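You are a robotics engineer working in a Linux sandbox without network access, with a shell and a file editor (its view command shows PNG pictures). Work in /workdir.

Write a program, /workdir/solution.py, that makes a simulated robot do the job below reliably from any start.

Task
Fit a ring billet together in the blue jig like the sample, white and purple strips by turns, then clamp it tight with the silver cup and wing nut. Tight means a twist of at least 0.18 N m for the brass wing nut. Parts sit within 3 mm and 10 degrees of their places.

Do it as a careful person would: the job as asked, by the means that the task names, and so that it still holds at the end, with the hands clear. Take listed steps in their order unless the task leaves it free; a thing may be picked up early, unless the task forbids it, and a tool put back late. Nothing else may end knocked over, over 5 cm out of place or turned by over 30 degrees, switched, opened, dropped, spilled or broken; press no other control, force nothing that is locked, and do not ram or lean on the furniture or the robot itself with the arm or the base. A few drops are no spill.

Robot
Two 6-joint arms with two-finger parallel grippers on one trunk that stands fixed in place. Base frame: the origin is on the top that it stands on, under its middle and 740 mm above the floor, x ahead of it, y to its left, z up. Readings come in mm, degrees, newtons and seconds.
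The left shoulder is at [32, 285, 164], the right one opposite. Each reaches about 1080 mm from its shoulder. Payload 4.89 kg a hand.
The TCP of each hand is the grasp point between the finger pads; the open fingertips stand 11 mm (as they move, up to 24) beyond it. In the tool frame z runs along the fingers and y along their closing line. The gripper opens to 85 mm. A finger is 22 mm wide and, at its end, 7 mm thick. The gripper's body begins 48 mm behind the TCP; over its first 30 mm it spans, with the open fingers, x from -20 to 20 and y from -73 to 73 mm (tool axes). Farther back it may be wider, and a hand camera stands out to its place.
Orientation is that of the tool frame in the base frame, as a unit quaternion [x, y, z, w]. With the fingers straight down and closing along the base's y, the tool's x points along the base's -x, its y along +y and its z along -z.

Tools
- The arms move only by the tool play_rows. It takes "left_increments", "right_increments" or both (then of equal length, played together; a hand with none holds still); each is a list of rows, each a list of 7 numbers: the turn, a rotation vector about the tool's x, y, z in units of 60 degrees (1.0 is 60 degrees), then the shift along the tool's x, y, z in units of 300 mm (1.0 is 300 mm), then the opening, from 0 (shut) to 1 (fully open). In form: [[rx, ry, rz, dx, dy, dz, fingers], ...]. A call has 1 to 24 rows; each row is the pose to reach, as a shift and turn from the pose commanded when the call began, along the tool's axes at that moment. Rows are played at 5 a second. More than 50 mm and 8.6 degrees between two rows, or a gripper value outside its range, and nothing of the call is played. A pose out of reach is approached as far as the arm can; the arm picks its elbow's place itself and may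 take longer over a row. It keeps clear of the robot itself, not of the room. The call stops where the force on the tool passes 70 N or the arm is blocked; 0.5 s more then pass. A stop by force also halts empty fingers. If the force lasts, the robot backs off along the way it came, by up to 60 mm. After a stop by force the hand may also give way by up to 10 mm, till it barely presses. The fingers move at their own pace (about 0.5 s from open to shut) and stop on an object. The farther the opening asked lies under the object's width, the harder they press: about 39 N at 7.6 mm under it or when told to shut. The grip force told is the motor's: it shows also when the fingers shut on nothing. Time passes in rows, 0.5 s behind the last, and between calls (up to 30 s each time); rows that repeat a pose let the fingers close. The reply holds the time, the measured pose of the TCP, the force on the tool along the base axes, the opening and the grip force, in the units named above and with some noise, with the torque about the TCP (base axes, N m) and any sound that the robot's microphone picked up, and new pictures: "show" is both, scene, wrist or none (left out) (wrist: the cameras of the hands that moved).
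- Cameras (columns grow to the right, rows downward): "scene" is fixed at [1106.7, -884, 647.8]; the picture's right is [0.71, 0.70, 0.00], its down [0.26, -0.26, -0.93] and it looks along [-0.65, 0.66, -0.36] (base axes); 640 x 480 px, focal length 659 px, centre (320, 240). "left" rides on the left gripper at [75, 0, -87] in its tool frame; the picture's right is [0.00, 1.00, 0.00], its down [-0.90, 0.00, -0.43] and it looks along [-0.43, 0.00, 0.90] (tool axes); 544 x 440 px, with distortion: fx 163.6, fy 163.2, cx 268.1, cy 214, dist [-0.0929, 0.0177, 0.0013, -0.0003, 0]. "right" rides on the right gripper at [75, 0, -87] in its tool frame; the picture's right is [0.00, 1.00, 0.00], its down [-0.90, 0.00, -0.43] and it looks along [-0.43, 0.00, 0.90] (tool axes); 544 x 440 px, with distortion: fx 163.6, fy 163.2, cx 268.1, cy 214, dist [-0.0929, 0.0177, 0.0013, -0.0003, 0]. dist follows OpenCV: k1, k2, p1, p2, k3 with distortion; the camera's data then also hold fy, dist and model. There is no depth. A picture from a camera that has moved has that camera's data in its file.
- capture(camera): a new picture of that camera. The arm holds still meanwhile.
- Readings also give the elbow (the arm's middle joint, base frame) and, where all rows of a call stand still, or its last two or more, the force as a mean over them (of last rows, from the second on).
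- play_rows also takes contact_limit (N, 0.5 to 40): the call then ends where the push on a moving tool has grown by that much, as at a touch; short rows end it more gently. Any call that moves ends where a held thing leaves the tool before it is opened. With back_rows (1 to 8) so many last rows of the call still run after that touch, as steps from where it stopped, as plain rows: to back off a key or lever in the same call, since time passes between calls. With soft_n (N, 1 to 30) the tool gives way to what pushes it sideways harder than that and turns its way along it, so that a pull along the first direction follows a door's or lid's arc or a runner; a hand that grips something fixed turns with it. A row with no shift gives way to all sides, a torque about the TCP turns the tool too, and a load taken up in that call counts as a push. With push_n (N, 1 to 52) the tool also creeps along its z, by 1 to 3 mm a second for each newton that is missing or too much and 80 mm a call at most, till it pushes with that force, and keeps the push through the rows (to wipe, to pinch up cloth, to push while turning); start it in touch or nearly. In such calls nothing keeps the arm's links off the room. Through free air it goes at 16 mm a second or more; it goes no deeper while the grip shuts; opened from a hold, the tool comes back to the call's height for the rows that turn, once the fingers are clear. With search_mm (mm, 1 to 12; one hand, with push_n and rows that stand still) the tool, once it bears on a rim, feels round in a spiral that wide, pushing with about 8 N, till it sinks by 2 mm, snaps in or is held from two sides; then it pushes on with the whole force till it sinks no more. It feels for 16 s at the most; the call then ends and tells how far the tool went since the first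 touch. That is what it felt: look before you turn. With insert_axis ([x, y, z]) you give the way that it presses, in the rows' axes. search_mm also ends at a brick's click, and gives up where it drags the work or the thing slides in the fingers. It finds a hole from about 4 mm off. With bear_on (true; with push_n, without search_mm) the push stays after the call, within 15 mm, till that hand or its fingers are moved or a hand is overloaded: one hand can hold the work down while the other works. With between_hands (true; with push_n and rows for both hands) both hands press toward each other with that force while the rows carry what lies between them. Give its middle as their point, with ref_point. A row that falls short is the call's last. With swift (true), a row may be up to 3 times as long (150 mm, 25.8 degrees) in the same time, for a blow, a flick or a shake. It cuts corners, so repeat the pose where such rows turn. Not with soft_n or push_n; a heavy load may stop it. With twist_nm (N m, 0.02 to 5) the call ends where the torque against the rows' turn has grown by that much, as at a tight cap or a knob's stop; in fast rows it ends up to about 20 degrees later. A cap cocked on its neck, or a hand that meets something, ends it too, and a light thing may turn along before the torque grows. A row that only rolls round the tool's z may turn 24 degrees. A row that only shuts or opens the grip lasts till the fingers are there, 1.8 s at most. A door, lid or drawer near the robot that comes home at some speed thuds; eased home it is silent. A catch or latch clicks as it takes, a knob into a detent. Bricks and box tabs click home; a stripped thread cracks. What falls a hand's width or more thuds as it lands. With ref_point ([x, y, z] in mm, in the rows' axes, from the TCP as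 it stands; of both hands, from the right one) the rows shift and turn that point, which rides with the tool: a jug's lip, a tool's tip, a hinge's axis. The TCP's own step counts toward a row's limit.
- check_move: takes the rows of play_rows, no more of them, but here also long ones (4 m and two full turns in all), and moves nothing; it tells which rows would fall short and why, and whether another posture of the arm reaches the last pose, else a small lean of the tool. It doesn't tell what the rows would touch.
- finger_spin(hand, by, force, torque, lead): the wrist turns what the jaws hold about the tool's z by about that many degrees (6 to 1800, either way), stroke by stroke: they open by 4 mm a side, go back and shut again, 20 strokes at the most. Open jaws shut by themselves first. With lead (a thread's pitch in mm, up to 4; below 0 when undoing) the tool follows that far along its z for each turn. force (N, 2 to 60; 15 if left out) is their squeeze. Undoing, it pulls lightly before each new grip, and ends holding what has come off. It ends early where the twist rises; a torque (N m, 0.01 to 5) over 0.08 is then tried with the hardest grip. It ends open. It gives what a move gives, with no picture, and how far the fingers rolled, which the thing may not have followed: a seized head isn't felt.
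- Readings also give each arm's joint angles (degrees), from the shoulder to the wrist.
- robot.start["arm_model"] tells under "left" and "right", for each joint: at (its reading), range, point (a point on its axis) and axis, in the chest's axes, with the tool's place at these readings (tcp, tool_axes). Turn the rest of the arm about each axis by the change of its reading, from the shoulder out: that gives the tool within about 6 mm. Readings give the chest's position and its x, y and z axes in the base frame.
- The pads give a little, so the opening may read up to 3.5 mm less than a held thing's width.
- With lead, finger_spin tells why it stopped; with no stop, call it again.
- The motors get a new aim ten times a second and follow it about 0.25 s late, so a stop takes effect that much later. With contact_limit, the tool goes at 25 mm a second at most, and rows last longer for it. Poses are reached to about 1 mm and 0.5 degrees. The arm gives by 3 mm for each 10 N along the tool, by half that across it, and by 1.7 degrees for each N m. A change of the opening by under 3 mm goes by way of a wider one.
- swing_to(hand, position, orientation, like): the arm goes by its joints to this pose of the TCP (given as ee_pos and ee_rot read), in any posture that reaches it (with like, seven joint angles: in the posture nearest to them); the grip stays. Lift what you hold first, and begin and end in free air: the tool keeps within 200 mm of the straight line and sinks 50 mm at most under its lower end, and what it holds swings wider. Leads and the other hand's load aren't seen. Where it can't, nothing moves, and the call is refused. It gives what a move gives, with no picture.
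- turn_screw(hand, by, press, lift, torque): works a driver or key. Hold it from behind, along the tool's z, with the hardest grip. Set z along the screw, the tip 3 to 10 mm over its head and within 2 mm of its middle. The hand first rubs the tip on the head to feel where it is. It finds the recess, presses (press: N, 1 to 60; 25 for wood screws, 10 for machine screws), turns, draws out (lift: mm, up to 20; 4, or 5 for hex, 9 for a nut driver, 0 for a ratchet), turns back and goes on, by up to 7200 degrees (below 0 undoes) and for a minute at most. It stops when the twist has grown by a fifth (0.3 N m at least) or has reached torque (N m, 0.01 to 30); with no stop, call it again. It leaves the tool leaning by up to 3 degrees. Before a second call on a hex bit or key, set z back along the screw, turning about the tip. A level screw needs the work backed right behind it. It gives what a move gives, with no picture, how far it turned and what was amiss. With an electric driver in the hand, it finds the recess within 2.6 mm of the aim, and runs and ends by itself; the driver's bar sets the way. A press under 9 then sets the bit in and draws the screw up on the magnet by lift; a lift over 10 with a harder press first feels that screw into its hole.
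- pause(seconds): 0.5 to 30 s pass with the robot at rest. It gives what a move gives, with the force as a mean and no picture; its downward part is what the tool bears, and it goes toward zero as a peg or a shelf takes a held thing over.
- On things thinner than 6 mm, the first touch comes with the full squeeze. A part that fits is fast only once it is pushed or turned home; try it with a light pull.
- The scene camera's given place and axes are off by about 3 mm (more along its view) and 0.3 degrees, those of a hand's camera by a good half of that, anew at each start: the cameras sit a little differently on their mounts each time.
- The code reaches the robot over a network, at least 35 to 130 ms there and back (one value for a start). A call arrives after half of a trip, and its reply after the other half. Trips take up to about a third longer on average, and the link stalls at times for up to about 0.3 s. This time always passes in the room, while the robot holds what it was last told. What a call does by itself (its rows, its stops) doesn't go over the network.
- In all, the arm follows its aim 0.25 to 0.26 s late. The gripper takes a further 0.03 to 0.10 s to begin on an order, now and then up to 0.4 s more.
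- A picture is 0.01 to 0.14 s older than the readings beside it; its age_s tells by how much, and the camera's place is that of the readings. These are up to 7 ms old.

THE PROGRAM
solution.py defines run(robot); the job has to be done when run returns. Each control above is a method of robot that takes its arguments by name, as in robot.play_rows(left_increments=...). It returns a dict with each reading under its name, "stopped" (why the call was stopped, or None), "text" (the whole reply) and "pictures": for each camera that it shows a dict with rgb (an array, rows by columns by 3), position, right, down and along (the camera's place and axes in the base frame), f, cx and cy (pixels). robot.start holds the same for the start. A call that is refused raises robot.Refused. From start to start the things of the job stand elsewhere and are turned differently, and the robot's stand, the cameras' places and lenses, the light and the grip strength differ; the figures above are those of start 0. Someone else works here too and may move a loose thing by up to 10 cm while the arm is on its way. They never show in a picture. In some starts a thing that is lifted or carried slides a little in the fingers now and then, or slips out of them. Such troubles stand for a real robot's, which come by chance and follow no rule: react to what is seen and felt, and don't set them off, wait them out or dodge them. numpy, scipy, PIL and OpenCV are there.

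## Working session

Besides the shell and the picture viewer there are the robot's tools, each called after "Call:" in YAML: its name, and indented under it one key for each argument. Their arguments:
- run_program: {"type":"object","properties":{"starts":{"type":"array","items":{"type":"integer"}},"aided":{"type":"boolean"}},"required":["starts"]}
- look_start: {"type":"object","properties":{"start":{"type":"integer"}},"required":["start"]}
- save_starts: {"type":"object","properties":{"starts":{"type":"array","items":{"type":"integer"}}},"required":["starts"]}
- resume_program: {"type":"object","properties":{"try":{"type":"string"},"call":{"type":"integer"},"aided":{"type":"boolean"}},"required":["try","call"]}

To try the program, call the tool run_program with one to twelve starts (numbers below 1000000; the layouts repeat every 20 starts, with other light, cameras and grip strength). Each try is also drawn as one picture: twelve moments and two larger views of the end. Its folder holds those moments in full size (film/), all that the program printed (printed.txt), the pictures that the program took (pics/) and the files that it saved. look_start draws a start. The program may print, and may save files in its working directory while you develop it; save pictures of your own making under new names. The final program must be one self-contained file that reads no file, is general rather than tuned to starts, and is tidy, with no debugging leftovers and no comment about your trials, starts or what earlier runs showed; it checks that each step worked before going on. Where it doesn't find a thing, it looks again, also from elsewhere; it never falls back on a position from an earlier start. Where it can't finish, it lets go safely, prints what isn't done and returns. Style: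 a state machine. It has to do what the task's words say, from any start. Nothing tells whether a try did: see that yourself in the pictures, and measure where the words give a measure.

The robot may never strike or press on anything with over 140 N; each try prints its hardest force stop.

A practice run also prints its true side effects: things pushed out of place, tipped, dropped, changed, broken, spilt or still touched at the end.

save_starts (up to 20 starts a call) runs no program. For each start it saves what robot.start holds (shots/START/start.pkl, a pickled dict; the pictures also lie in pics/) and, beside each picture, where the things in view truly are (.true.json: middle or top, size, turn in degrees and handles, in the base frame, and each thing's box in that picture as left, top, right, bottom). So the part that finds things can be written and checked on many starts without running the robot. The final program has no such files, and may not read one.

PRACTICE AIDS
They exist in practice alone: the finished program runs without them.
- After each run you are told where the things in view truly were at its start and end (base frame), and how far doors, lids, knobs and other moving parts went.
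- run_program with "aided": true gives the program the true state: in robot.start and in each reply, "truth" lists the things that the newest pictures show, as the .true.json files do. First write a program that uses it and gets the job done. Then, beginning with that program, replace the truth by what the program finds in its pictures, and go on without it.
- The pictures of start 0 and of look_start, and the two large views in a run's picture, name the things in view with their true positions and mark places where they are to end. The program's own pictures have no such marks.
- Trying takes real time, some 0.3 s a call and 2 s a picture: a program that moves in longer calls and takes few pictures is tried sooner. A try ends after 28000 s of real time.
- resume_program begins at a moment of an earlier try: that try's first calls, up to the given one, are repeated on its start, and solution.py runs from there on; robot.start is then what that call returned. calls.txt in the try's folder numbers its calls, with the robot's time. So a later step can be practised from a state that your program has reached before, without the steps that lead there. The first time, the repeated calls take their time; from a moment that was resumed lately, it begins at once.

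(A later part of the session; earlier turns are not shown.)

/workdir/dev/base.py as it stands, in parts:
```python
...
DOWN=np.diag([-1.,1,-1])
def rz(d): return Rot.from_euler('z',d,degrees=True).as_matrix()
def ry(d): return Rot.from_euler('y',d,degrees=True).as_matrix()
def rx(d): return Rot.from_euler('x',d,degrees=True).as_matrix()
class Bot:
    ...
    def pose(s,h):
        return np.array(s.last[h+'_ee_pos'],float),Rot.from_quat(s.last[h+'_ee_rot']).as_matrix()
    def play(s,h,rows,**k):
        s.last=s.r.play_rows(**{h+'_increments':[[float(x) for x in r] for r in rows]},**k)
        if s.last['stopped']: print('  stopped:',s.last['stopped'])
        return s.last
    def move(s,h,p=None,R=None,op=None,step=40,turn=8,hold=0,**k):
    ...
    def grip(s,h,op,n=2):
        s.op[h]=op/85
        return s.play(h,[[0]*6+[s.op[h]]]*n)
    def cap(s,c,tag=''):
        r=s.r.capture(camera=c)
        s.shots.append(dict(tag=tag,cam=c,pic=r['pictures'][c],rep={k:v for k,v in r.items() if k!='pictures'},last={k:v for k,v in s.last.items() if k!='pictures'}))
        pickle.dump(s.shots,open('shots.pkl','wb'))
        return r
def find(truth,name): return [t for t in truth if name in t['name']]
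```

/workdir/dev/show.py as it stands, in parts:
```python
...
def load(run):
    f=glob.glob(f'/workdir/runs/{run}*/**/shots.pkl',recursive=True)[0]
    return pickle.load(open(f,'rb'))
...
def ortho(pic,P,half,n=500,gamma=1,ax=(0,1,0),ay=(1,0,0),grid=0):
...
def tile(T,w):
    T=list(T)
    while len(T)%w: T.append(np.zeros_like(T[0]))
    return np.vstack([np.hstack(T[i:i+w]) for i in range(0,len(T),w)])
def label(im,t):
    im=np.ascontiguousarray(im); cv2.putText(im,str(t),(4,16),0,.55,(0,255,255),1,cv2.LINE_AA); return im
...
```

Call:
run_program:
  starts: [1,4]
  aided: true

```text
start 1: the program ran to its end; ended at 80 s after 71 calls; force stops 0; side effects: none; picture: runs/004_start1/film.png
truly, at the start (base frame, mm): blue billet jig middle [282.0, 60.0, 64.0], turned 90.0 degrees; slotted black core middle [420.0, 235.0, 30.0], turned -111.0 degrees; white maple strip middle [304.0, -145.0, 46.0], turned 90.0 degrees; purple purpleheart strip middle [304.0, -100.0, 46.0], turned 90.0 degrees; white maple strip middle [250.0, -100.0, 46.0], turned 90.0 degrees; purple purpleheart strip middle [304.0, -55.0, 46.0], turned 90.0 degrees; white maple strip middle [250.0, -55.0, 46.0], turned 90.0 degrees; purple purpleheart strip middle [250.0, -145.0, 46.0], turned 90.0 degrees; silver clamp cup middle [452.0, 133.0, 8.0], turned -89.0 degrees; brass wing nut middle [352.0, 274.0, 19.0], turned -41.0 degrees; glued sample billet middle [232.0, 260.0, 46.0], turned 90.0 degrees; ring billet board middle [282.0, 60.0, 16.0], turned 90.0 degrees
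truly, at the end (base frame, mm): blue billet jig middle [282.0, 60.0, 64.0], turned 90.0 degrees; slotted black core middle [420.0, 235.0, 30.0], turned -111.0 degrees; white maple strip middle [304.0, -145.0, 46.0], turned 90.0 degrees; purple purpleheart strip middle [304.0, -100.0, 46.0], turned 90.0 degrees; white maple strip middle [250.0, -100.0, 46.0], turned 90.0 degrees; purple purpleheart strip middle [304.0, -55.0, 46.0], turned 90.0 degrees; white maple strip middle [250.0, -55.0, 46.0], turned 90.0 degrees; purple purpleheart strip middle [250.0, -145.0, 46.0], turned 90.0 degrees; silver clamp cup middle [452.0, 133.0, 8.0], turned -89.0 degrees; brass wing nut middle [352.0, 274.0, 19.0], turned -41.0 degrees; glued sample billet middle [232.0, 260.0, 46.0], turned 90.0 degrees
till [-0.5   0.3  -1.1   0.05 -0.1   0.05]
 pause [-0.5   0.3  -1.1   0.05 -0.1   0.05]
 corr [ 0.7  -0.1   1.1   0.05 -0.1   0.05]
 corr [ 0.5  -0.1   0.    0.05 -0.1   0.05]
 corr [-0.3   0.5   0.   -0.4   0.32  0.05]
 corr [ 0.6  -0.3   0.1   0.05 -0.1  -0.1 ]
move [-2.1   0.    0.    0.    0.    0.05] 0.7904326915740967
 still [-1.7  -0.5  -0.5   0.    0.    0.05]
 still [-1.7  -0.5  -0.4   0.05 -0.1   0.05]
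 pause [-1.7  -0.5  -0.5   0.    0.    0.05]
 corr [ 0.6  0.4  0.6  0.   0.  -0.1]
 corr [ 0.2   0.3  -0.5   0.    0.    0.05]
 corr [-0.3  -0.6  -0.7   0.05 -0.1   0.05]
 corr [ 0.5   0.4   0.4   0.05 -0.1   0.05]
 up5 [ 0.6   0.4   0.7   0.05 -0.1   0.05]
 up5 [ 0.5   0.5   1.4   0.05 -0.1   0.05]
 up5 [1.   1.1  0.8  0.   0.   0.05]
 up5 [ 1.2   0.6   0.6   0.05 -0.1   0.05]
 up5 [ 1.1   0.4   1.1   0.05 -0.1   0.05]
 up5 [ 1.3   0.4   0.6   0.05 -0.1   0.05]
 y.3 [0.73 1.21 0.4  0.   0.   0.05]
 y.3 [ 1.06  0.91  0.4   0.05 -0.1   0.05]
 y.3 [ 1.29  0.72  0.4   0.05 -0.1   0.05]
 y.3 [ 0.82 -0.27  0.5   0.05 -0.1   0.05]
 y.3 [ 1.25 -0.26  0.4   0.05 -0.1   0.05]
 y.3 [ 1.48 -0.46  0.4   0.05 -0.1   0.05]
cal [ 0.7   0.6   0.5  -0.11  0.23  0.  ] [44.5, 10.7, 0.0, 98.0, 108.5, 89.9, 44.5]
cal [ 0.4   0.3   0.3   0.23 -0.23  0.  ] [49.2, 9.9, 0.0, 108.7, 118.9, 90.0, 49.2]
cal [-0.34 -0.62 -0.4   0.01  0.16 -0.23] [51.8, 12.2, 0.0, 105.9, 118.1, 89.9, -28.0]
cal [-0.72  0.54  0.7  -0.15  0.18  0.18] [54.2, 18.5, 0.0, 97.3, 115.6, 90.0, -26.0]
cal [ 0.16  0.22 -0.7   0.19 -0.31 -0.02] [48.3, 6.5, 0.0, 112.9, 119.7, 90.1, 128.3]
cal [-1.32 -0.44  0.2  -0.09  0.07 -0.34] [43.5, 1.2, 0.0, 118.4, 119.4, 90.0, 123.8]
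cal [ 0.89  0.7  -0.55 -0.09  0.18  0.14] [40.5, 18.4, 0.0, 96.5, 95.2, 74.0, 37.5]
cal [ 0.74 -0.3   0.02  0.21 -0.06  0.14] [59.7, 2.2, 0.0, 110.8, 121.0, 102.8, 58.7]
cal [1.   2.5  0.2  0.11 0.   0.  ] [33.5, -3.1, 0.0, 112.9, 109.8, 90.1, 33.5]
cal [-0.2 -0.5  0.1  0.   0.   0. ] [38.6, -4.2, 0.0, 123.7, 119.5, 90.0, 38.6]
cal [ 0.36 -0.12  1.3  -0.18 -0.15  0.02] [36.5, -8.5, 0.0, 127.3, 119.0, 89.9, 116.6]
cal [ 0.48  0.24 -1.2   0.03  0.32  0.1 ] [29.2, -13.7, 0.0, 131.5, 117.5, 89.9, 109.3]
cal [-0.24  0.02  0.    0.19 -0.31 -0.02] [42.2, -2.1, 0.0, 121.7, 119.8, 90.3, -37.9]
cal [-0.62 -1.44  0.3  -0.09  0.07 -0.18] [45.9, 4.6, 0.0, 114.8, 119.4, 89.9, -34.1]
cal [ 0.39  0.7  -0.45  0.22  0.07 -0.05] [30.0, 6.4, 0.0, 111.0, 95.3, 78.0, 27.7]
cal [ 0.84  0.3   1.52 -0.6  -0.17  0.15] [50.1, -15.0, 0.0, 126.2, 121.5, 101.2, 49.3]

start 4: the program ran to its end; ended at 83 s after 71 calls; force stops 0; side effects: none; picture: runs/004_start4/film.png
truly, at the start (base frame, mm): blue billet jig middle [332.0, 60.0, 64.0], turned 90.0 degrees; slotted black core middle [394.0, -34.0, 39.0], turned 173.0 degrees; white maple strip middle [354.0, -145.0, 46.0], turned 90.0 degrees; purple purpleheart strip middle [354.0, -100.0, 46.0], turned 90.0 degrees; white maple strip middle [300.0, -100.0, 46.0], turned 90.0 degrees; purple purpleheart strip middle [354.0, -55.0, 46.0], turned 90.0 degrees; white maple strip middle [300.0, -55.0, 46.0], turned 90.0 degrees; purple purpleheart strip middle [300.0, -145.0, 46.0], turned 90.0 degrees; silver clamp cup middle [402.0, 167.0, 17.0], turned -80.0 degrees; brass wing nut middle [499.0, 223.0, 10.0], turned 145.0 degrees; glued sample billet middle [282.0, 260.0, 46.0], turned 90.0 degrees; ring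 billet board middle [332.0, 60.0, 16.0], turned 90.0 degrees
truly, at the end (base frame, mm): blue billet jig middle [332.0, 60.0, 64.0], turned 90.0 degrees; slotted black core middle [394.0, -34.0, 39.0], turned 173.0 degrees; white maple strip middle [354.0, -145.0, 46.0], turned 90.0 degrees; purple purpleheart strip middle [354.0, -100.0, 46.0], turned 90.0 degrees; white maple strip middle [300.0, -100.0, 46.0], turned 90.0 degrees; purple purpleheart strip middle [354.0, -55.0, 46.0], turned 90.0 degrees; white maple strip middle [300.0, -55.0, 46.0], turned 90.0 degrees; purple purpleheart strip middle [300.0, -145.0, 46.0], turned 90.0 degrees; silver clamp cup middle [402.0, 167.0, 17.0], turned -80.0 degrees; brass wing nut middle [499.0, 223.0, 10.0], turned 145.0 degrees; glued sample billet middle [282.0, 260.0, 46.0], turned 90.0 degrees
   0.6  -0.1   0.21  0.05]
 pause [-0.8   0.1   0.6  -0.1   0.21  0.05]
 corr [ 0.7  -0.5   0.1  -0.1   0.21  0.05]
 corr [ 0.4  -0.6   0.2   0.24 -0.52  0.05]
 corr [ 0.1   0.9   0.4  -0.1   0.21 -0.46]
 corr [-0.3   0.2   0.2  -0.05  0.1   0.05]
move [-0.4  -0.1  -1.3   0.04 -0.36  0.05] 0.4620189666748047
 still [-0.3   0.   -0.9   0.19 -0.42  0.05]
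 still [-0.3   0.   -0.9   0.19 -0.42  0.05]
 pause [-0.3   0.   -0.9   0.19 -0.42  0.05]
 corr [-0.3   0.1   0.2  -0.1   0.21  0.16]
 corr [-0.3   0.1   0.2  -0.15  0.31  0.05]
 corr [ 0.6  -0.2   0.    0.19 -0.42  0.05]
 corr [ 0.2   0.2  -0.8  -0.1   0.21  0.05]
 up5 [-0.6   0.5  -0.8  -0.15  0.31  0.05]
 up5 [ 0.5  -0.1  -0.8  -0.1   0.21  0.05]
 up5 [ 0.1  -0.4  -0.5  -0.15  0.31  0.05]
 up5 [ 0.1  -0.3  -0.3  -0.1   0.21  0.05]
 up5 [-0.1  -0.3  -0.3  -0.15  0.31  0.05]
 up5 [ 0.5  -0.6   0.6  -0.1   0.21  0.05]
 y.3 [ 0.73 -0.79  0.4  -0.15  0.31  0.05]
 y.3 [ 0.26 -0.59  0.2  -0.15  0.31  0.05]
 y.3 [ 0.59 -0.88  0.2  -0.15  0.31  0.05]
 y.3 [ 0.82 -1.07 -0.8  -0.15  0.31  0.05]
 y.3 [ 0.05  0.14 -0.8  -0.15  0.31  0.05]
 y.3 [ 0.58 -0.06  0.1  -0.15  0.31  0.05]
cal [ 1.3   0.4   0.8   0.   -0.46 -0.34] [41.1, 14.2, 0.0, 93.8, 108.2, 90.2, 41.4]
cal [-2.7  -1.2  -0.8   0.23  0.11  0.34] [45.3, 12.8, 0.0, 105.3, 118.1, 89.8, 45.0]
cal [ 1.26  0.68 -0.1  -0.22  0.26 -0.3 ] [47.8, 15.4, 0.0, 101.6, 116.7, 90.0, -31.9]
cal [-1.52  1.74  1.1   0.16 -0.01  0.18] [50.5, 21.1, 0.0, 93.7, 114.9, 89.9, -29.5]
cal [ 1.36 -1.78 -0.6   0.03 -0.32 -0.02] [44.1, 9.6, 0.0, 109.2, 119.0, 90.3, 124.1]
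cal [-1.22 -0.74 -1.4   0.07  0.09 -0.02] [39.2, 4.8, 0.0, 114.8, 119.5, 89.8, 119.2]
cal [ 0.79 -0.2   1.25 -0.2  -0.04  0.16] [37.5, 22.1, 0.0, 90.9, 92.6, 75.3, 34.7]
cal [ 1.44  1.4   0.32 -0.21  0.07 -0.14] [54.8, 4.8, 0.0, 108.1, 121.5, 102.3, 54.0]
cal [-2.8  0.2  2.   0.   0.   0. ] [30.7, 1.4, 0.0, 108.3, 109.6, 90.0, 30.7]
cal [ 3.1 -1.  -0.1  0.   0.   0. ] [34.4, 0.4, 0.0, 119.4, 119.8, 90.0, 34.4]
cal [ 0.96  1.38 -1.1  -0.15  0.18  0.34] [32.2, -3.7, 0.0, 123.4, 119.6, 89.7, 112.4]
cal [-0.42 -0.66  1.3   0.25  0.06 -0.3 ] [26.0, -8.4, 0.0, 127.0, 118.5, 90.2, 105.7]
cal [-0.54 -0.08 -0.9  -0.21 -0.43 -0.1 ] [38.0, 1.7, 0.0, 118.2, 120.3, 90.2, -42.1]
cal [-1.12  1.06  2.2   0.07  0.09 -0.18] [41.7, 7.6, 0.0, 111.0, 118.5, 89.9, -38.3]
cal [ 0.19  0.   -2.65 -0.14  0.18 -0.09] [27.2, 11.3, 0.0, 105.4, 94.1, 78.6, 24.9]
cal [-0.36 -0.8   2.42  0.04 -0.06  0.58] [44.8, -11.3, 0.0, 123.5, 122.9, 100.7, 44.4]
```

```bash
cd /workdir; cat runs/004*/printed.txt
```

```text
move [-2.5  -1.3   2.2  -0.23 -0.11  0.  ] 1.895484209060669
 still [-2.5 -1.3  2.2  0.   0.   0. ]
 still [-2.4 -1.3  2.2  0.   0.   0. ]
 pause [-2.4 -1.3  2.2  0.   0.   0. ]
 corr [ 0.6  0.5 -1.2  0.   0.   0. ]
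 corr [0.6 0.5 0.1 0.  0.  0. ]
 corr [ 0.4 -1.1 -1.   0.   0.   0. ]
 corr [0.2 1.  0.5 0.  0.  0. ]
move [-0.5  0.3 -1.1  0.   0.  -0.1] 1.4235329627990723
 still [-0.5   0.3  -1.2   0.05 -0.1   0.05]
 still [-0.5   0.3  -1.1   0.05 -0.1   0.05]
 pause [-0.5   0.3  -1.1   0.05 -0.1   0.05]
 corr [ 0.7  -0.1   1.1   0.05 -0.1   0.05]
 corr [ 0.5  -0.1   0.    0.05 -0.1   0.05]
 corr [-0.3   0.5   0.   -0.4   0.32  0.05]
 corr [ 0.6  -0.3   0.1   0.05 -0.1  -0.1 ]
move [-2.1   0.    0.    0.    0.    0.05] 0.7904326915740967
 still [-1.7  -0.5  -0.5   0.    0.    0.05]
 still [-1.7  -0.5  -0.4   0.05 -0.1   0.05]
 pause [-1.7  -0.5  -0.5   0.    0.    0.05]
 corr [ 0.6  0.4  0.6  0.   0.  -0.1]
 corr [ 0.2   0.3  -0.5   0.    0.    0.05]
 corr [-0.3  -0.6  -0.7   0.05 -0.1   0.05]
 corr [ 0.5   0.4   0.4   0.05 -0.1   0.05]
 up5 [ 0.6   0.4   0.7   0.05 -0.1   0.05]
 up5 [ 0.5   0.5   1.4   0.05 -0.1   0.05]
 up5 [1.   1.1  0.8  0.   0.   0.05]
 up5 [ 1.2   0.6   0.6   0.05 -0.1   0.05]
 up5 [ 1.1   0.4   1.1   0.05 -0.1   0.05]
 up5 [ 1.3   0.4   0.6   0.05 -0.1   0.05]
 y.3 [0.73 1.21 0.4  0.   0.   0.05]
 y.3 [ 1.06  0.91  0.4   0.05 -0.1   0.05]
 y.3 [ 1.29  0.72  0.4   0.05 -0.1   0.05]
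 y.3 [ 0.82 -0.27  0.5   0.05 -0.1   0.05]
 y.3 [ 1.25 -0.26  0.4   0.05 -0.1   0.05]
 y.3 [ 1.48 -0.46  0.4   0.05 -0.1   0.05]
cal [ 0.7   0.6   0.5  -0.11  0.23  0.  ] [44.5, 10.7, 0.0, 98.0, 108.5, 89.9, 44.5]
cal [ 0.4   0.3   0.3   0.23 -0.23  0.  ] [49.2, 9.9, 0.0, 108.7, 118.9, 90.0, 49.2]
cal [-0.34 -0.62 -0.4   0.01  0.16 -0.23] [51.8, 12.2, 0.0, 105.9, 118.1, 89.9, -28.0]
cal [-0.72  0.54  0.7  -0.15  0.18  0.18] [54.2, 18.5, 0.0, 97.3, 115.6, 90.0, -26.0]
cal [ 0.16  0.22 -0.7   0.19 -0.31 -0.02] [48.3, 6.5, 0.0, 112.9, 119.7, 90.1, 128.3]
cal [-1.32 -0.44  0.2  -0.09  0.07 -0.34] [43.5, 1.2, 0.0, 118.4, 119.4, 90.0, 123.8]
cal [ 0.89  0.7  -0.55 -0.09  0.18  0.14] [40.5, 18.4, 0.0, 96.5, 95.2, 74.0, 37.5]
cal [ 0.74 -0.3   0.02  0.21 -0.06  0.14] [59.7, 2.2, 0.0, 110.8, 121.0, 102.8, 58.7]
cal [1.   2.5  0.2  0.11 0.   0.  ] [33.5, -3.1, 0.0, 112.9, 109.8, 90.1, 33.5]
cal [-0.2 -0.5  0.1  0.   0.   0. ] [38.6, -4.2, 0.0, 123.7, 119.5, 90.0, 38.6]
cal [ 0.36 -0.12  1.3  -0.18 -0.15  0.02] [36.5, -8.5, 0.0, 127.3, 119.0, 89.9, 116.6]
cal [ 0.48  0.24 -1.2   0.03  0.32  0.1 ] [29.2, -13.7, 0.0, 131.5, 117.5, 89.9, 109.3]
cal [-0.24  0.02  0.    0.19 -0.31 -0.02] [42.2, -2.1, 0.0, 121.7, 119.8, 90.3, -37.9]
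cal [-0.62 -1.44  0.3  -0.09  0.07 -0.18] [45.9, 4.6, 0.0, 114.8, 119.4, 89.9, -34.1]
cal [ 0.39  0.7  -0.45  0.22  0.07 -0.05] [30.0, 6.4, 0.0, 111.0, 95.3, 78.0, 27.7]
cal [ 0.84  0.3   1.52 -0.6  -0.17  0.15] [50.1, -15.0, 0.0, 126.2, 121.5, 101.2, 49.3]
move [-1.7  1.3 -0.1  0.   0.   0. ] 1.2153871059417725
 still [-1.5   1.1   0.1   0.11  0.    0.  ]
 still [-1.5  1.1  0.1  0.   0.   0. ]
 pause [-1.5  1.1  0.1  0.   0.   0. ]
 corr [ 0.4  -0.6   0.2   0.11  0.    0.  ]
 corr [ 0.3 -0.5  0.1  0.   0.   0. ]
 corr [ 0.3 -0.5  0.1  0.   0.   0. ]
 corr [ 0.2  0.6 -1.   0.   0.   0. ]
move [-0.9   0.5   0.7  -0.15  0.06  0.16] 1.1514689922332764
 still [-0.8   0.1   0.6  -0.1   0.21  0.05]
 still [-0.8   0.1   0.6  -0.1   0.21  0.05]
 pause [-0.8   0.1   0.6  -0.1   0.21  0.05]
 corr [ 0.7  -0.5   0.1  -0.1   0.21  0.05]
 corr [ 0.4  -0.6   0.2   0.24 -0.52  0.05]
 corr [ 0.1   0.9   0.4  -0.1   0.21 -0.46]
 corr [-0.3   0.2   0.2  -0.05  0.1   0.05]
move [-0.4  -0.1  -1.3   0.04 -0.36  0.05] 0.4620189666748047
 still [-0.3   0.   -0.9   0.19 -0.42  0.05]
 still [-0.3   0.   -0.9   0.19 -0.42  0.05]
 pause [-0.3   0.   -0.9   0.19 -0.42  0.05]
 corr [-0.3   0.1   0.2  -0.1   0.21  0.16]
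 corr [-0.3   0.1   0.2  -0.15  0.31  0.05]
 corr [ 0.6  -0.2   0.    0.19 -0.42  0.05]
 corr [ 0.2   0.2  -0.8  -0.1   0.21  0.05]
 up5 [-0.6   0.5  -0.8  -0.15  0.31  0.05]
 up5 [ 0.5  -0.1  -0.8  -0.1   0.21  0.05]
 up5 [ 0.1  -0.4  -0.5  -0.15  0.31  0.05]
 up5 [ 0.1  -0.3  -0.3  -0.1   0.21  0.05]
 up5 [-0.1  -0.3  -0.3  -0.15  0.31  0.05]
 up5 [ 0.5  -0.6   0.6  -0.1   0.21  0.05]
 y.3 [ 0.73 -0.79  0.4  -0.15  0.31  0.05]
 y.3 [ 0.26 -0.59  0.2  -0.15  0.31  0.05]
 y.3 [ 0.59 -0.88  0.2  -0.15  0.31  0.05]
 y.3 [ 0.82 -1.07 -0.8  -0.15  0.31  0.05]
 y.3 [ 0.05  0.14 -0.8  -0.15  0.31  0.05]
 y.3 [ 0.58 -0.06  0.1  -0.15  0.31  0.05]
cal [ 1.3   0.4   0.8   0.   -0.46 -0.34] [41.1, 14.2, 0.0, 93.8, 108.2, 90.2, 41.4]
cal [-2.7  -1.2  -0.8   0.23  0.11  0.34] [45.3, 12.8, 0.0, 105.3, 118.1, 89.8, 45.0]
cal [ 1.26  0.68 -0.1  -0.22  0.26 -0.3 ] [47.8, 15.4, 0.0, 101.6, 116.7, 90.0, -31.9]
cal [-1.52  1.74  1.1   0.16 -0.01  0.18] [50.5, 21.1, 0.0, 93.7, 114.9, 89.9, -29.5]
cal [ 1.36 -1.78 -0.6   0.03 -0.32 -0.02] [44.1, 9.6, 0.0, 109.2, 119.0, 90.3, 124.1]
cal [-1.22 -0.74 -1.4   0.07  0.09 -0.02] [39.2, 4.8, 0.0, 114.8, 119.5, 89.8, 119.2]
cal [ 0.79 -0.2   1.25 -0.2  -0.04  0.16] [37.5, 22.1, 0.0, 90.9, 92.6, 75.3, 34.7]
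cal [ 1.44  1.4   0.32 -0.21  0.07 -0.14] [54.8, 4.8, 0.0, 108.1, 121.5, 102.3, 54.0]
cal [-2.8  0.2  2.   0.   0.   0. ] [30.7, 1.4, 0.0, 108.3, 109.6, 90.0, 30.7]
cal [ 3.1 -1.  -0.1  0.   0.   0. ] [34.4, 0.4, 0.0, 119.4, 119.8, 90.0, 34.4]
cal [ 0.96  1.38 -1.1  -0.15  0.18  0.34] [32.2, -3.7, 0.0, 123.4, 119.6, 89.7, 112.4]
cal [-0.42 -0.66  1.3   0.25  0.06 -0.3 ] [26.0, -8.4, 0.0, 127.0, 118.5, 90.2, 105.7]
cal [-0.54 -0.08 -0.9  -0.21 -0.43 -0.1 ] [38.0, 1.7, 0.0, 118.2, 120.3, 90.2, -42.1]
cal [-1.12  1.06  2.2   0.07  0.09 -0.18] [41.7, 7.6, 0.0, 111.0, 118.5, 89.9, -38.3]
cal [ 0.19  0.   -2.65 -0.14  0.18 -0.09] [27.2, 11.3, 0.0, 105.4, 94.1, 78.6, 24.9]
cal [-0.36 -0.8   2.42  0.04 -0.06  0.58] [44.8, -11.3, 0.0, 123.5, 122.9, 100.7, 44.4]
```

```bash
cd /workdir; cat >> dev/base.py <<'E'
import builtins
_log=open('log.txt','w')
def print(*a): builtins.print(*a,file=_log,flush=True)
def extra(r):
    return [l for l in r['text'].split('\n') if not any(l.startswith(k) for k in('time_s','left_','right_','chest','left joints','right joints'))]
def st(b,h,tag):
    r=b.last; print(tag,r['time_s'],b.pose(h)[0],'F',r[h+'_ft_force'],'T',r[h+'_wrist_torque'],'w',r[h+'_gripper_width'],r[h+'_grasp_force'],extra(r))
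def tr(T,*names):
    for n in names: print('   ',[(t['name'][:7],t['centre'],t['yaw'],t['tilt']) for t in find(T,n)])
E
cat > dev/e3.py <<'E'
def run(robot):
    b=Bot(robot); T=robot.start['truth']
    J=np.array(find(T,'jig')[0]['centre'])*[1,1,0]
    h='left'
    def go(p,R=None,op=None,**k):
        b.move(h,p,R,op,**k)
    def fine(p,R=None,op=None):
        go(p,R,op,hold=1); go(p,R)
    c=find(T,'core')[0]; C=np.array(c['centre'])*[1,1,0]
    yaw=(c['yaw']+30+30)%60-30
    R=rz(yaw)@DOWN
    fine(C+[0,0,100],R,60); tr(b.cap(h,'pre')['truth'],'core')
    fine(C+[0,0,58],R); b.grip(h,0); st(b,h,'grip'); b.cap(h,'grip')
    go(C+[0,0,200]); fine(J+[0,0,185],DOWN); st(b,h,'over'); tr(b.cap(h,'over')['truth'],'core','jig'); b.cap('scene')
    go(J+[0,0,160],contact_limit=6); st(b,h,'in')
    go(J+[0,0,70],contact_limit=6); st(b,h,'in2'); tr(b.cap(h,'in')['truth'],'core','jig')
    b.grip(h,60); go(J+[0,0,150]); go(J+[75,0,150]); go(J+[75,0,85]); T=b.cap(h,'top')['truth']; tr(T,'core','jig')
    go(J+[75,0,200]); go([450,420,300])
    cy=find(T,'core')[0]['yaw']
    h='right'
    T=robot.start['truth']
    W=find(T,'white');P=find(T,'purple')
    for i,s in enumerate([W[0],P[0],W[1],P[1],W[2],P[2]]):
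        S=np.array(s['centre'])*[1,1,0]
        a=(cy+30)%60-30+60*i; d=rz(a)[:,0]
        yaw=(a+90)%180-90; sg=np.sign(rz(yaw)[:,0]@d)
        off=np.array([6.*sg,0,0])
        go(S+off+[0,0,170],DOWN,25); fine(S+off+[0,0,115],DOWN); fine(S+off+[0,0,88],DOWN); b.grip(h,0); st(b,h,'sgrip')
        go(S+off+[0,0,215]); R=rz(yaw)@DOWN; Q=J+d*20.6
        go(Q+[0,0,215],R); fine(Q+[0,0,166],R); st(b,h,'sover'); print(Q); b.cap(h,'sover')
        go(Q+[0,0,150],contact_limit=4); st(b,h,'s1')
        if not b.last['stopped']:
            go(Q+[0,0,95],contact_limit=4); st(b,h,'s2')
        b.cap(h,'sin')
        b.grip(h,14); go(b.pose(h)[0]+[0,0,70]); T=b.cap(h,'sdone')['truth']; tr(T,'core','strip','jig')
        cy=(cy+30)%60-30; cy+=(find(T,'core')[0]['yaw']-cy+30)%60-30
E
cat dev/base.py dev/e3.py > solution.py
```

```text
(no output)
```

Call:
run_program:
  starts: [1]
  aided: true

```text
start 1: the program ran to its end; ended at 128 s after 123 calls; force stops 0; side effects: none; picture: runs/005_start1/film.png
truly, at the start (base frame, mm): blue billet jig middle [282.0, 60.0, 64.0], turned 90.0 degrees; slotted black core middle [420.0, 235.0, 30.0], turned -111.0 degrees; white maple strip middle [304.0, -145.0, 46.0], turned 90.0 degrees; purple purpleheart strip middle [304.0, -100.0, 46.0], turned 90.0 degrees; white maple strip middle [250.0, -100.0, 46.0], turned 90.0 degrees; purple purpleheart strip middle [304.0, -55.0, 46.0], turned 90.0 degrees; white maple strip middle [250.0, -55.0, 46.0], turned 90.0 degrees; purple purpleheart strip middle [250.0, -145.0, 46.0], turned 90.0 degrees; silver clamp cup middle [452.0, 133.0, 8.0], turned -89.0 degrees; brass wing nut middle [352.0, 274.0, 19.0], turned -41.0 degrees; glued sample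 billet middle [232.0, 260.0, 46.0], turned 90.0 degrees; ring billet board middle [282.0, 60.0, 16.0], turned 90.0 degrees
truly, at the end (base frame, mm): blue billet jig middle [282.0, 60.0, 64.0], turned 90.0 degrees; slotted black core middle [282.0, 60.0, 55.0], turned -102.0 degrees; white maple strip middle [293.0, 50.0, 62.0], turned 48.0 degrees; purple purpleheart strip middle [296.0, 64.0, 62.0], turned 109.0 degrees; white maple strip middle [272.0, 69.0, 62.0], turned 48.0 degrees; purple purpleheart strip middle [269.0, 55.0, 62.0], turned 108.0 degrees; white maple strip middle [279.0, 46.0, 62.0], turned 166.0 degrees; purple purpleheart strip middle [293.0, 50.0, 136.0], turned 47.0 degrees; silver clamp cup middle [452.0, 133.0, 8.0], turned -89.0 degrees; brass wing nut middle [352.0, 274.0, 19.0], turned -41.0 degrees; ring billet board middle [282.0, 60.0, 16.0], turned 90.0 degrees; glued sample billet middle [232.0, 260.0, 46.0], turned 90.0 degrees
```

```bash
cd /workdir; cat runs/005*/log.txt | grep -v "white m" | cut -c1-300
```

```text
    [('slotted', [420.0, 235.0, 30.0], -111.0, 0)]
grip 6.2 [420.5 234.8  57.8] F [0.0, 0.5, 2.1] T [-0.02, -0.06, 0.01] w 35.2 39.1 []
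over 10.4 [282.6  60.6 184.3] F [-1.2, -0.9, -1.3] T [-0.01, 0.01, -0.01] w 35.2 38.7 []
    [('slotted', [282.0, 61.0, 157.0], -90.0, 0)]
    [('blue bi', [282.0, 60.0, 64.0], 90.0, 0)]
in 12.1 [282.1  59.8 159.8] F [0.0, -0.8, 0.1] T [-0.01, 0.0, 0.02] w 35.2 39.1 []
  stopped: stopped in row 3 (left hand): the force on the tool changed by as much as was asked; the commanded pose now lies on the row's line, as far along as the tool got
in2 16.2 [282.3  60.1  83.1] F [0.8, -0.3, -0.4] T [-0.05, -0.04, 0.01] w 35.2 38.4 ["stopped in row 3 (left hand): the force on the tool changed by as much as was asked; the commanded pose now lies on the row's line, as far along as the tool got"]
    [('slotted', [281.0, 60.0, 56.0], -90.0, 0)]
    [('blue bi', [282.0, 60.0, 64.0], 90.0, 0)]
    [('slotted', [281.0, 60.0, 55.0], -90.0, 0)]
    [('blue bi', [282.0, 60.0, 64.0], 90.0, 0)]
sgrip 31.1 [ 310.1 -144.3   88.4] F [0.2, 0.2, -0.5] T [0.0, -0.01, 0.0] w 7.7 38.8 []
sover 36.0 [300.3  49.5 165.7] F [-0.5, -1.2, -0.8] T [-0.03, 0.0, -0.02] w 7.7 39.2 []
[299.84  49.7    0.  ]
s1 37.3 [299.2  49.4 150.3] F [-0.5, 1.2, -0.2] T [0.02, -0.05, 0.01] w 7.7 38.6 []
  stopped: stopped in row 2 (right hand): the force on the tool changed by as much as was asked; the commanded pose now lies on the row's line, as far along as the tool got
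s2 39.9 [300.2  50.8 109. ] F [1.1, -0.4, 1.4] T [0.01, 0.0, -0.01] w 7.7 39.2 ["stopped in row 2 (right hand): the force on the tool changed by as much as was asked; the commanded pose now lies on the row's line, as far along as the tool got"]
    [('slotted', [282.0, 60.0, 55.0], -88.0, 0)]
    [('blue bi', [282.0, 60.0, 64.0], 90.0, 0)]
sgrip 48.9 [311.1 -99.5  88.8] F [-0.1, 0.2, -0.1] T [0.03, 0.0, -0.01] w 7.7 38.7 []
sover 53.9 [299.9  70.9 166.7] F [0.3, -0.3, -0.4] T [-0.01, 0.01, -0.01] w 7.7 38.8 []
[299.47  70.92   0.  ]
s1 55.2 [298.9  70.2 150. ] F [1.1, 2.3, 0.4] T [0.12, -0.11, -0.03] w 7.7 39.3 []
  stopped: stopped in row 2 (right hand): the force on the tool changed by as much as was asked; the commanded pose now lies on the row's line, as far along as the tool got
s2 57.8 [300.4  69.9 109.1] F [0.3, 0.5, 1.0] T [0.04, -0.04, 0.02] w 7.7 38.9 ["stopped in row 2 (right hand): the force on the tool changed by as much as was asked; the commanded pose now lies on the row's line, as far along as the tool got"]
    [('slotted', [282.0, 60.0, 55.0], -103.0, 0)]
    [('blue bi', [282.0, 60.0, 64.0], 90.0, 0)]
sgrip 66.5 [243.7 -99.5  88.7] F [0.0, -0.7, 0.4] T [-0.06, 0.01, -0.02] w 7.6 38.5 []
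sover 71.8 [267.4  74.6 166.2] F [0.2, -0.2, -0.2] T [0.0, 0.03, 0.01] w 7.6 38.7 []
[266.93  74.05   0.  ]
s1 73.1 [266.6  73.6 149.9] F [0.6, 0.6, 0.9] T [-0.04, -0.01, 0.01] w 7.6 38.3 []
  stopped: stopped in row 2 (right hand): the force on the tool changed by as much as was asked; the commanded pose now lies on the row's line, as far along as the tool got
s2 75.6 [268.   73.7 109.9] F [-0.2, 0.6, 0.7] T [0.02, 0.02, 0.02] w 7.6 38.2 ["stopped in row 2 (right hand): the force on the tool changed by as much as was asked; the commanded pose now lies on the row's line, as far along as the tool got"]
    [('slotted', [282.0, 60.0, 55.0], -103.0, 0)]
    [('blue bi', [282.0, 60.0, 64.0], 90.0, 0)]
sgrip 84.6 [298.5 -55.2  88.2] F [-0.2, 0.4, 0.8] T [0.04, 0.02, 0.04] w 7.5 38.2 []
sover 89.3 [261.3  53.6 165.9] F [-0.2, -0.4, -0.6] T [-0.02, 0.01, -0.01] w 7.5 39.3 []
[262.3   53.98   0.  ]
s1 90.6 [263.   55.1 149.5] F [-0.5, 0.0, -0.5] T [-0.03, 0.06, -0.02] w 7.5 39.0 []
  stopped: stopped in row 1 (right hand): the force on the tool changed by as much as was asked; the commanded pose now lies on the row's line, as far along as the tool got
s2 92.3 [262.4  54.1 131.4] F [-0.7, 0.0, 0.0] T [0.06, -0.05, -0.02] w 7.5 38.8 ["stopped in row 1 (right hand): the force on the tool changed by as much as was asked; the commanded pose now lies on the row's line, as far along as the tool got"]
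    [('slotted', [282.0, 60.0, 55.0], -104.0, 0)]
    [('blue bi', [282.0, 60.0, 64.0], 90.0, 0)]
sgrip 100.7 [243.1 -54.2  87.9] F [-0.3, -0.1, -0.2] T [0.03, 0.01, -0.03] w 7.9 38.9 []
sover 106.6 [276.9  40.7 166.1] F [-0.3, 0.2, -0.6] T [0.04, -0.01, -0.02] w 7.9 38.4 []
[277.02  40.01   0.  ]
s1 107.9 [276.7  39.1 150. ] F [0.6, 0.1, 0.4] T [-0.02, -0.01, 0.02] w 7.9 38.8 []
  stopped: stopped in row 1 (right hand): the force on the tool changed by as much as was asked; the commanded pose now lies on the row's line, as far along as the tool got
s2 109.7 [277.6  39.4 131. ] F [-1.0, 0.3, -0.3] T [-0.01, 0.01, -0.03] w 7.9 38.5 ["stopped in row 1 (right hand): the force on the tool changed by as much as was asked; the commanded pose now lies on the row's line, as far along as the tool got"]
    [('slotted', [282.0, 60.0, 55.0], -103.0, 0)]
    [('blue bi', [282.0, 60.0, 64.0], 90.0, 0)]
sgrip 119.2 [ 255.8 -144.7   87.1] F [-0.3, 0.4, 0.7] T [0.0, -0.02, -0.01] w 7.4 38.6 []
sover 124.5 [298.6  45.5 170.4] F [0.0, -0.4, 33.3] T [0.13, 0.14, 0.02] w 7.4 39.2 []
[297.07  45.95   0.  ]
  stopped: stopped in row 1 (right hand): the force on the tool changed by as much as was asked; the commanded pose now lies on the row's line, as far along as the tool got
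s1 125.5 [298.2  45.  170.6] F [0.3, -0.2, 4.6] T [0.01, 0.02, 0.0] w 7.4 38.5 ["stopped in row 1 (right hand): the force on the tool changed by as much as was asked; the commanded pose now lies on the row's line, as far along as the tool got"]
    [('slotted', [282.0, 60.0, 55.0], -102.0, 0)]
    [('blue bi', [282.0, 60.0, 64.0], 90.0, 0)]
```

```bash
cd /workdir; cat > dev/t1.py <<'E'
from show import *
S=load('005'); 
print([(i,s['tag']) for i,s in enumerate(S)])
def crop(i): return label(cv2.resize(S[i]['pic']['rgb'][120:320,168:368,::-1],(500,500),interpolation=cv2.INTER_CUBIC),f"{i} {S[i]['tag']}")
T=[crop(1),crop(2),ortho(S[5]['pic'],[282,60,85],30,gamma=.8),crop(6),crop(7),crop(12),crop(15),crop(16),crop(20)]
cv2.imwrite('/workdir/v/a.png',tile(T,3))
E
cd dev; python3 t1.py
```

```text
[(0, 'pre'), (1, 'grip'), (2, 'over'), (3, ''), (4, 'in'), (5, 'top'), (6, 'sover'), (7, 'sin'), (8, 'sdone'), (9, 'sover'), (10, 'sin'), (11, 'sdone'), (12, 'sover'), (13, 'sin'), (14, 'sdone'), (15, 'sover'), (16, 'sin'), (17, 'sdone'), (18, 'sover'), (19, 'sin'), (20, 'sdone'), (21, 'sover'), (22, 'sin'), (23, 'sdone')]
```

View /workdir/v/a.png

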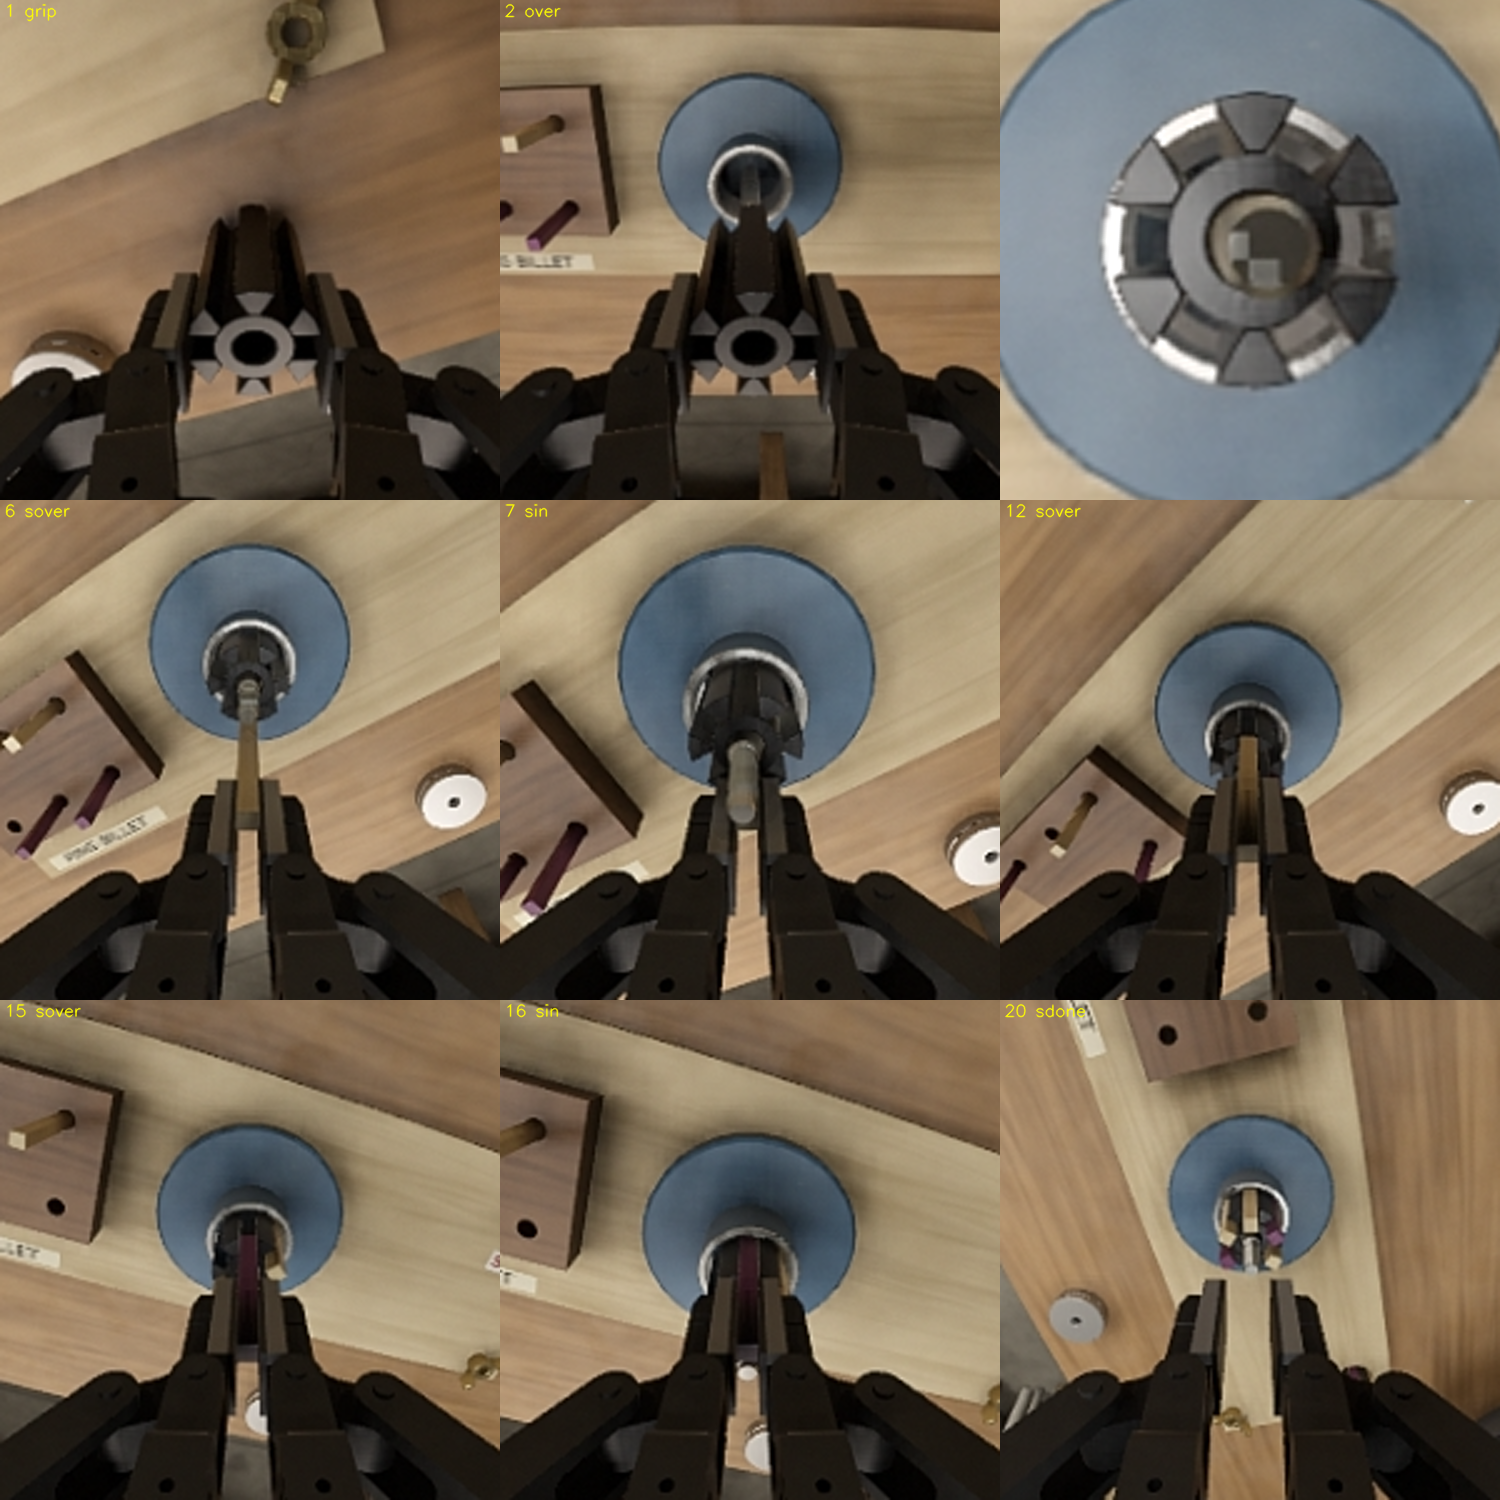

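```bash
cd /workdir; grep -n "119.2" runs/005*/calls.txt; cat > dev/e4.py <<'E'
def run(robot):
    b=Bot(robot); T=b.cap('scene')['truth']; tr(T,'jig','cup','nut','core')
    J=np.array([282,60,0.])
    h='right'
    def go(p,R=None,op=None,**k):
        b.move(h,p,R,op,**k)
    def fine(p,R=None,op=None):
        go(p,R,op,hold=1); go(p,R)
    go(b.pose(h)[0]+[0,0,130])
    a=-103+180; d=rz(a)[:,0]; R=rz(a)@DOWN; Q=J+d*20.6
    go(Q+[0,0,215],R); fine(Q+[0,0,166],R)
    go(Q+[0,0,124],contact_limit=4); st(b,h,'s1')
    b.grip(h,14); go(b.pose(h)[0]+[0,0,70]); T=b.cap(h,'sdone')['truth']; tr(T,'core','strip','jig')
    go([420,-300,200],DOWN)
    for w in (85,60,47,35,16,0):
        go([420,-300,32],DOWN,w,hold=2); 
        b.play(h,[[0,0,0,0,0,i/300,w/85] for i in range(1,25)],contact_limit=3); st(b,h,'touch%d'%w)
    go([420,-300,200],DOWN,85)
    h='left'
    fine([440,100,200]); T=b.cap(h,'pre')['truth']; tr(T,'cup','nut')
    C=np.array(find(T,'cup')[0]['centre'])*[1,1,0]; fine(C+[0,0,70],DOWN,70);T=b.cap(h,'pre')['truth']; tr(T,'cup','nut')
    C=np.array(find(T,'cup')[0]['centre'])*[1,1,0]; fine(C+[0,0,60],DOWN,70)
    fine(C+[0,0,25]); b.grip(h,0); st(b,h,'cupgrip'); b.cap(h,'cupgrip')
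    go(C+[0,0,200]); 
    go([450,0,250],rz(0)@rx(-50)@DOWN); b.cap('scene','cupunder')
    b.move('right',[450,-130,130],rz(90)@ry(-80)@DOWN); b.cap('right','cupunder'); b.move('right',[400,-300,200],DOWN)
    go(J+[0,0,200],DOWN)
    fine(J+[0,0,150],DOWN); tr(b.cap(h,'cupover')['truth'],'cup')
    go(J+[0,0,105],contact_limit=5); st(b,h,'cupin'); tr(b.cap(h,'cupin')['truth'],'cup','jig')
    if b.pose(h)[0][2]>125:
        b.play(h,[[0]*7]*2,push_n=8,search_mm=4); st(b,h,'search'); tr(b.cap(h,'cupin')['truth'],'cup','jig')
    b.grip(h,65); go(J+[0,0,170]); T=b.cap(h,'cupdone')['truth']; tr(T,'cup','jig','strip','core','nut')
    n=find(T,'nut')[0]; N=np.array(n['centre'])-[0,0,10]; R=rz((n['yaw']+90)%180-90)@DOWN
    go(N+[0,0,170],R,35); fine(N+[0,0,60],R); T=b.cap(h,'nutpre')['truth']; tr(T,'nut')
    n=find(T,'nut')[0]; N=np.array(n['centre'])-[0,0,10]; R=rz((n['yaw']+90)%180-90)@DOWN
    fine(N+[0,0,60],R); fine(N+[0,0,27],R); b.grip(h,0); st(b,h,'nutgrip'); b.cap(h,'nutgrip')
    go(N+[0,0,170]); go(J+[0,0,180],DOWN); fine(J+[0,0,151],DOWN); tr(b.cap(h,'nutover')['truth'],'nut')
    go(J+[0,0,135],contact_limit=4,step=2); st(b,h,'nuton'); tr(b.cap(h,'nuton')['truth'],'nut','jig')
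    for i in range(4):
        b.last=robot.finger_spin(hand=h,by=360 if i==0 else 1800,lead=1.25,torque=0.25); st(b,h,'spin'); tr(b.cap(h,'spin')['truth'],'nut','jig','cup','core')
    go(J+[0,0,200]); b.cap('scene')
E
cat dev/base.py dev/e4.py > solution.py
```

```text
113:113 119.2 s play_rows
```

Call:
resume_program:
  try: "005_start1"
  call: 113
  aided: true

```text
start 1: the program ran to its end; ended at 446 s after 77 calls; force stops 0; side effects: rb nut is still touched; picture: runs/006_start1/film.png
truly, at the start (base frame, mm): blue billet jig middle [282.0, 60.0, 64.0], turned 90.0 degrees; slotted black core middle [420.0, 235.0, 30.0], turned -111.0 degrees; white maple strip middle [304.0, -145.0, 46.0], turned 90.0 degrees; purple purpleheart strip middle [304.0, -100.0, 46.0], turned 90.0 degrees; white maple strip middle [250.0, -100.0, 46.0], turned 90.0 degrees; purple purpleheart strip middle [304.0, -55.0, 46.0], turned 90.0 degrees; white maple strip middle [250.0, -55.0, 46.0], turned 90.0 degrees; purple purpleheart strip middle [250.0, -145.0, 46.0], turned 90.0 degrees; silver clamp cup middle [452.0, 133.0, 8.0], turned -89.0 degrees; brass wing nut middle [352.0, 274.0, 19.0], turned -41.0 degrees; glued sample billet middle [232.0, 260.0, 46.0], turned 90.0 degrees; ring billet board middle [282.0, 60.0, 16.0], turned 90.0 degrees
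truly, at the end (base frame, mm): blue billet jig middle [284.0, 59.0, 128.0], turned 112.0 degrees; slotted black core middle [284.0, 59.0, 119.0], turned -82.0 degrees; white maple strip middle [297.0, 53.0, 126.0], turned 70.0 degrees; purple purpleheart strip middle [295.0, 68.0, 126.0], turned 130.0 degrees; white maple strip middle [286.0, 44.0, 126.0], turned -169.0 degrees; silver clamp cup middle [283.0, 59.0, 162.0], turned -67.0 degrees; brass wing nut middle [284.0, 59.0, 187.0], turned -39.0 degrees; ring billet board middle [282.0, 60.0, 16.0], turned 90.0 degrees; glued sample billet middle [232.0, 260.0, 46.0], turned 90.0 degrees
```

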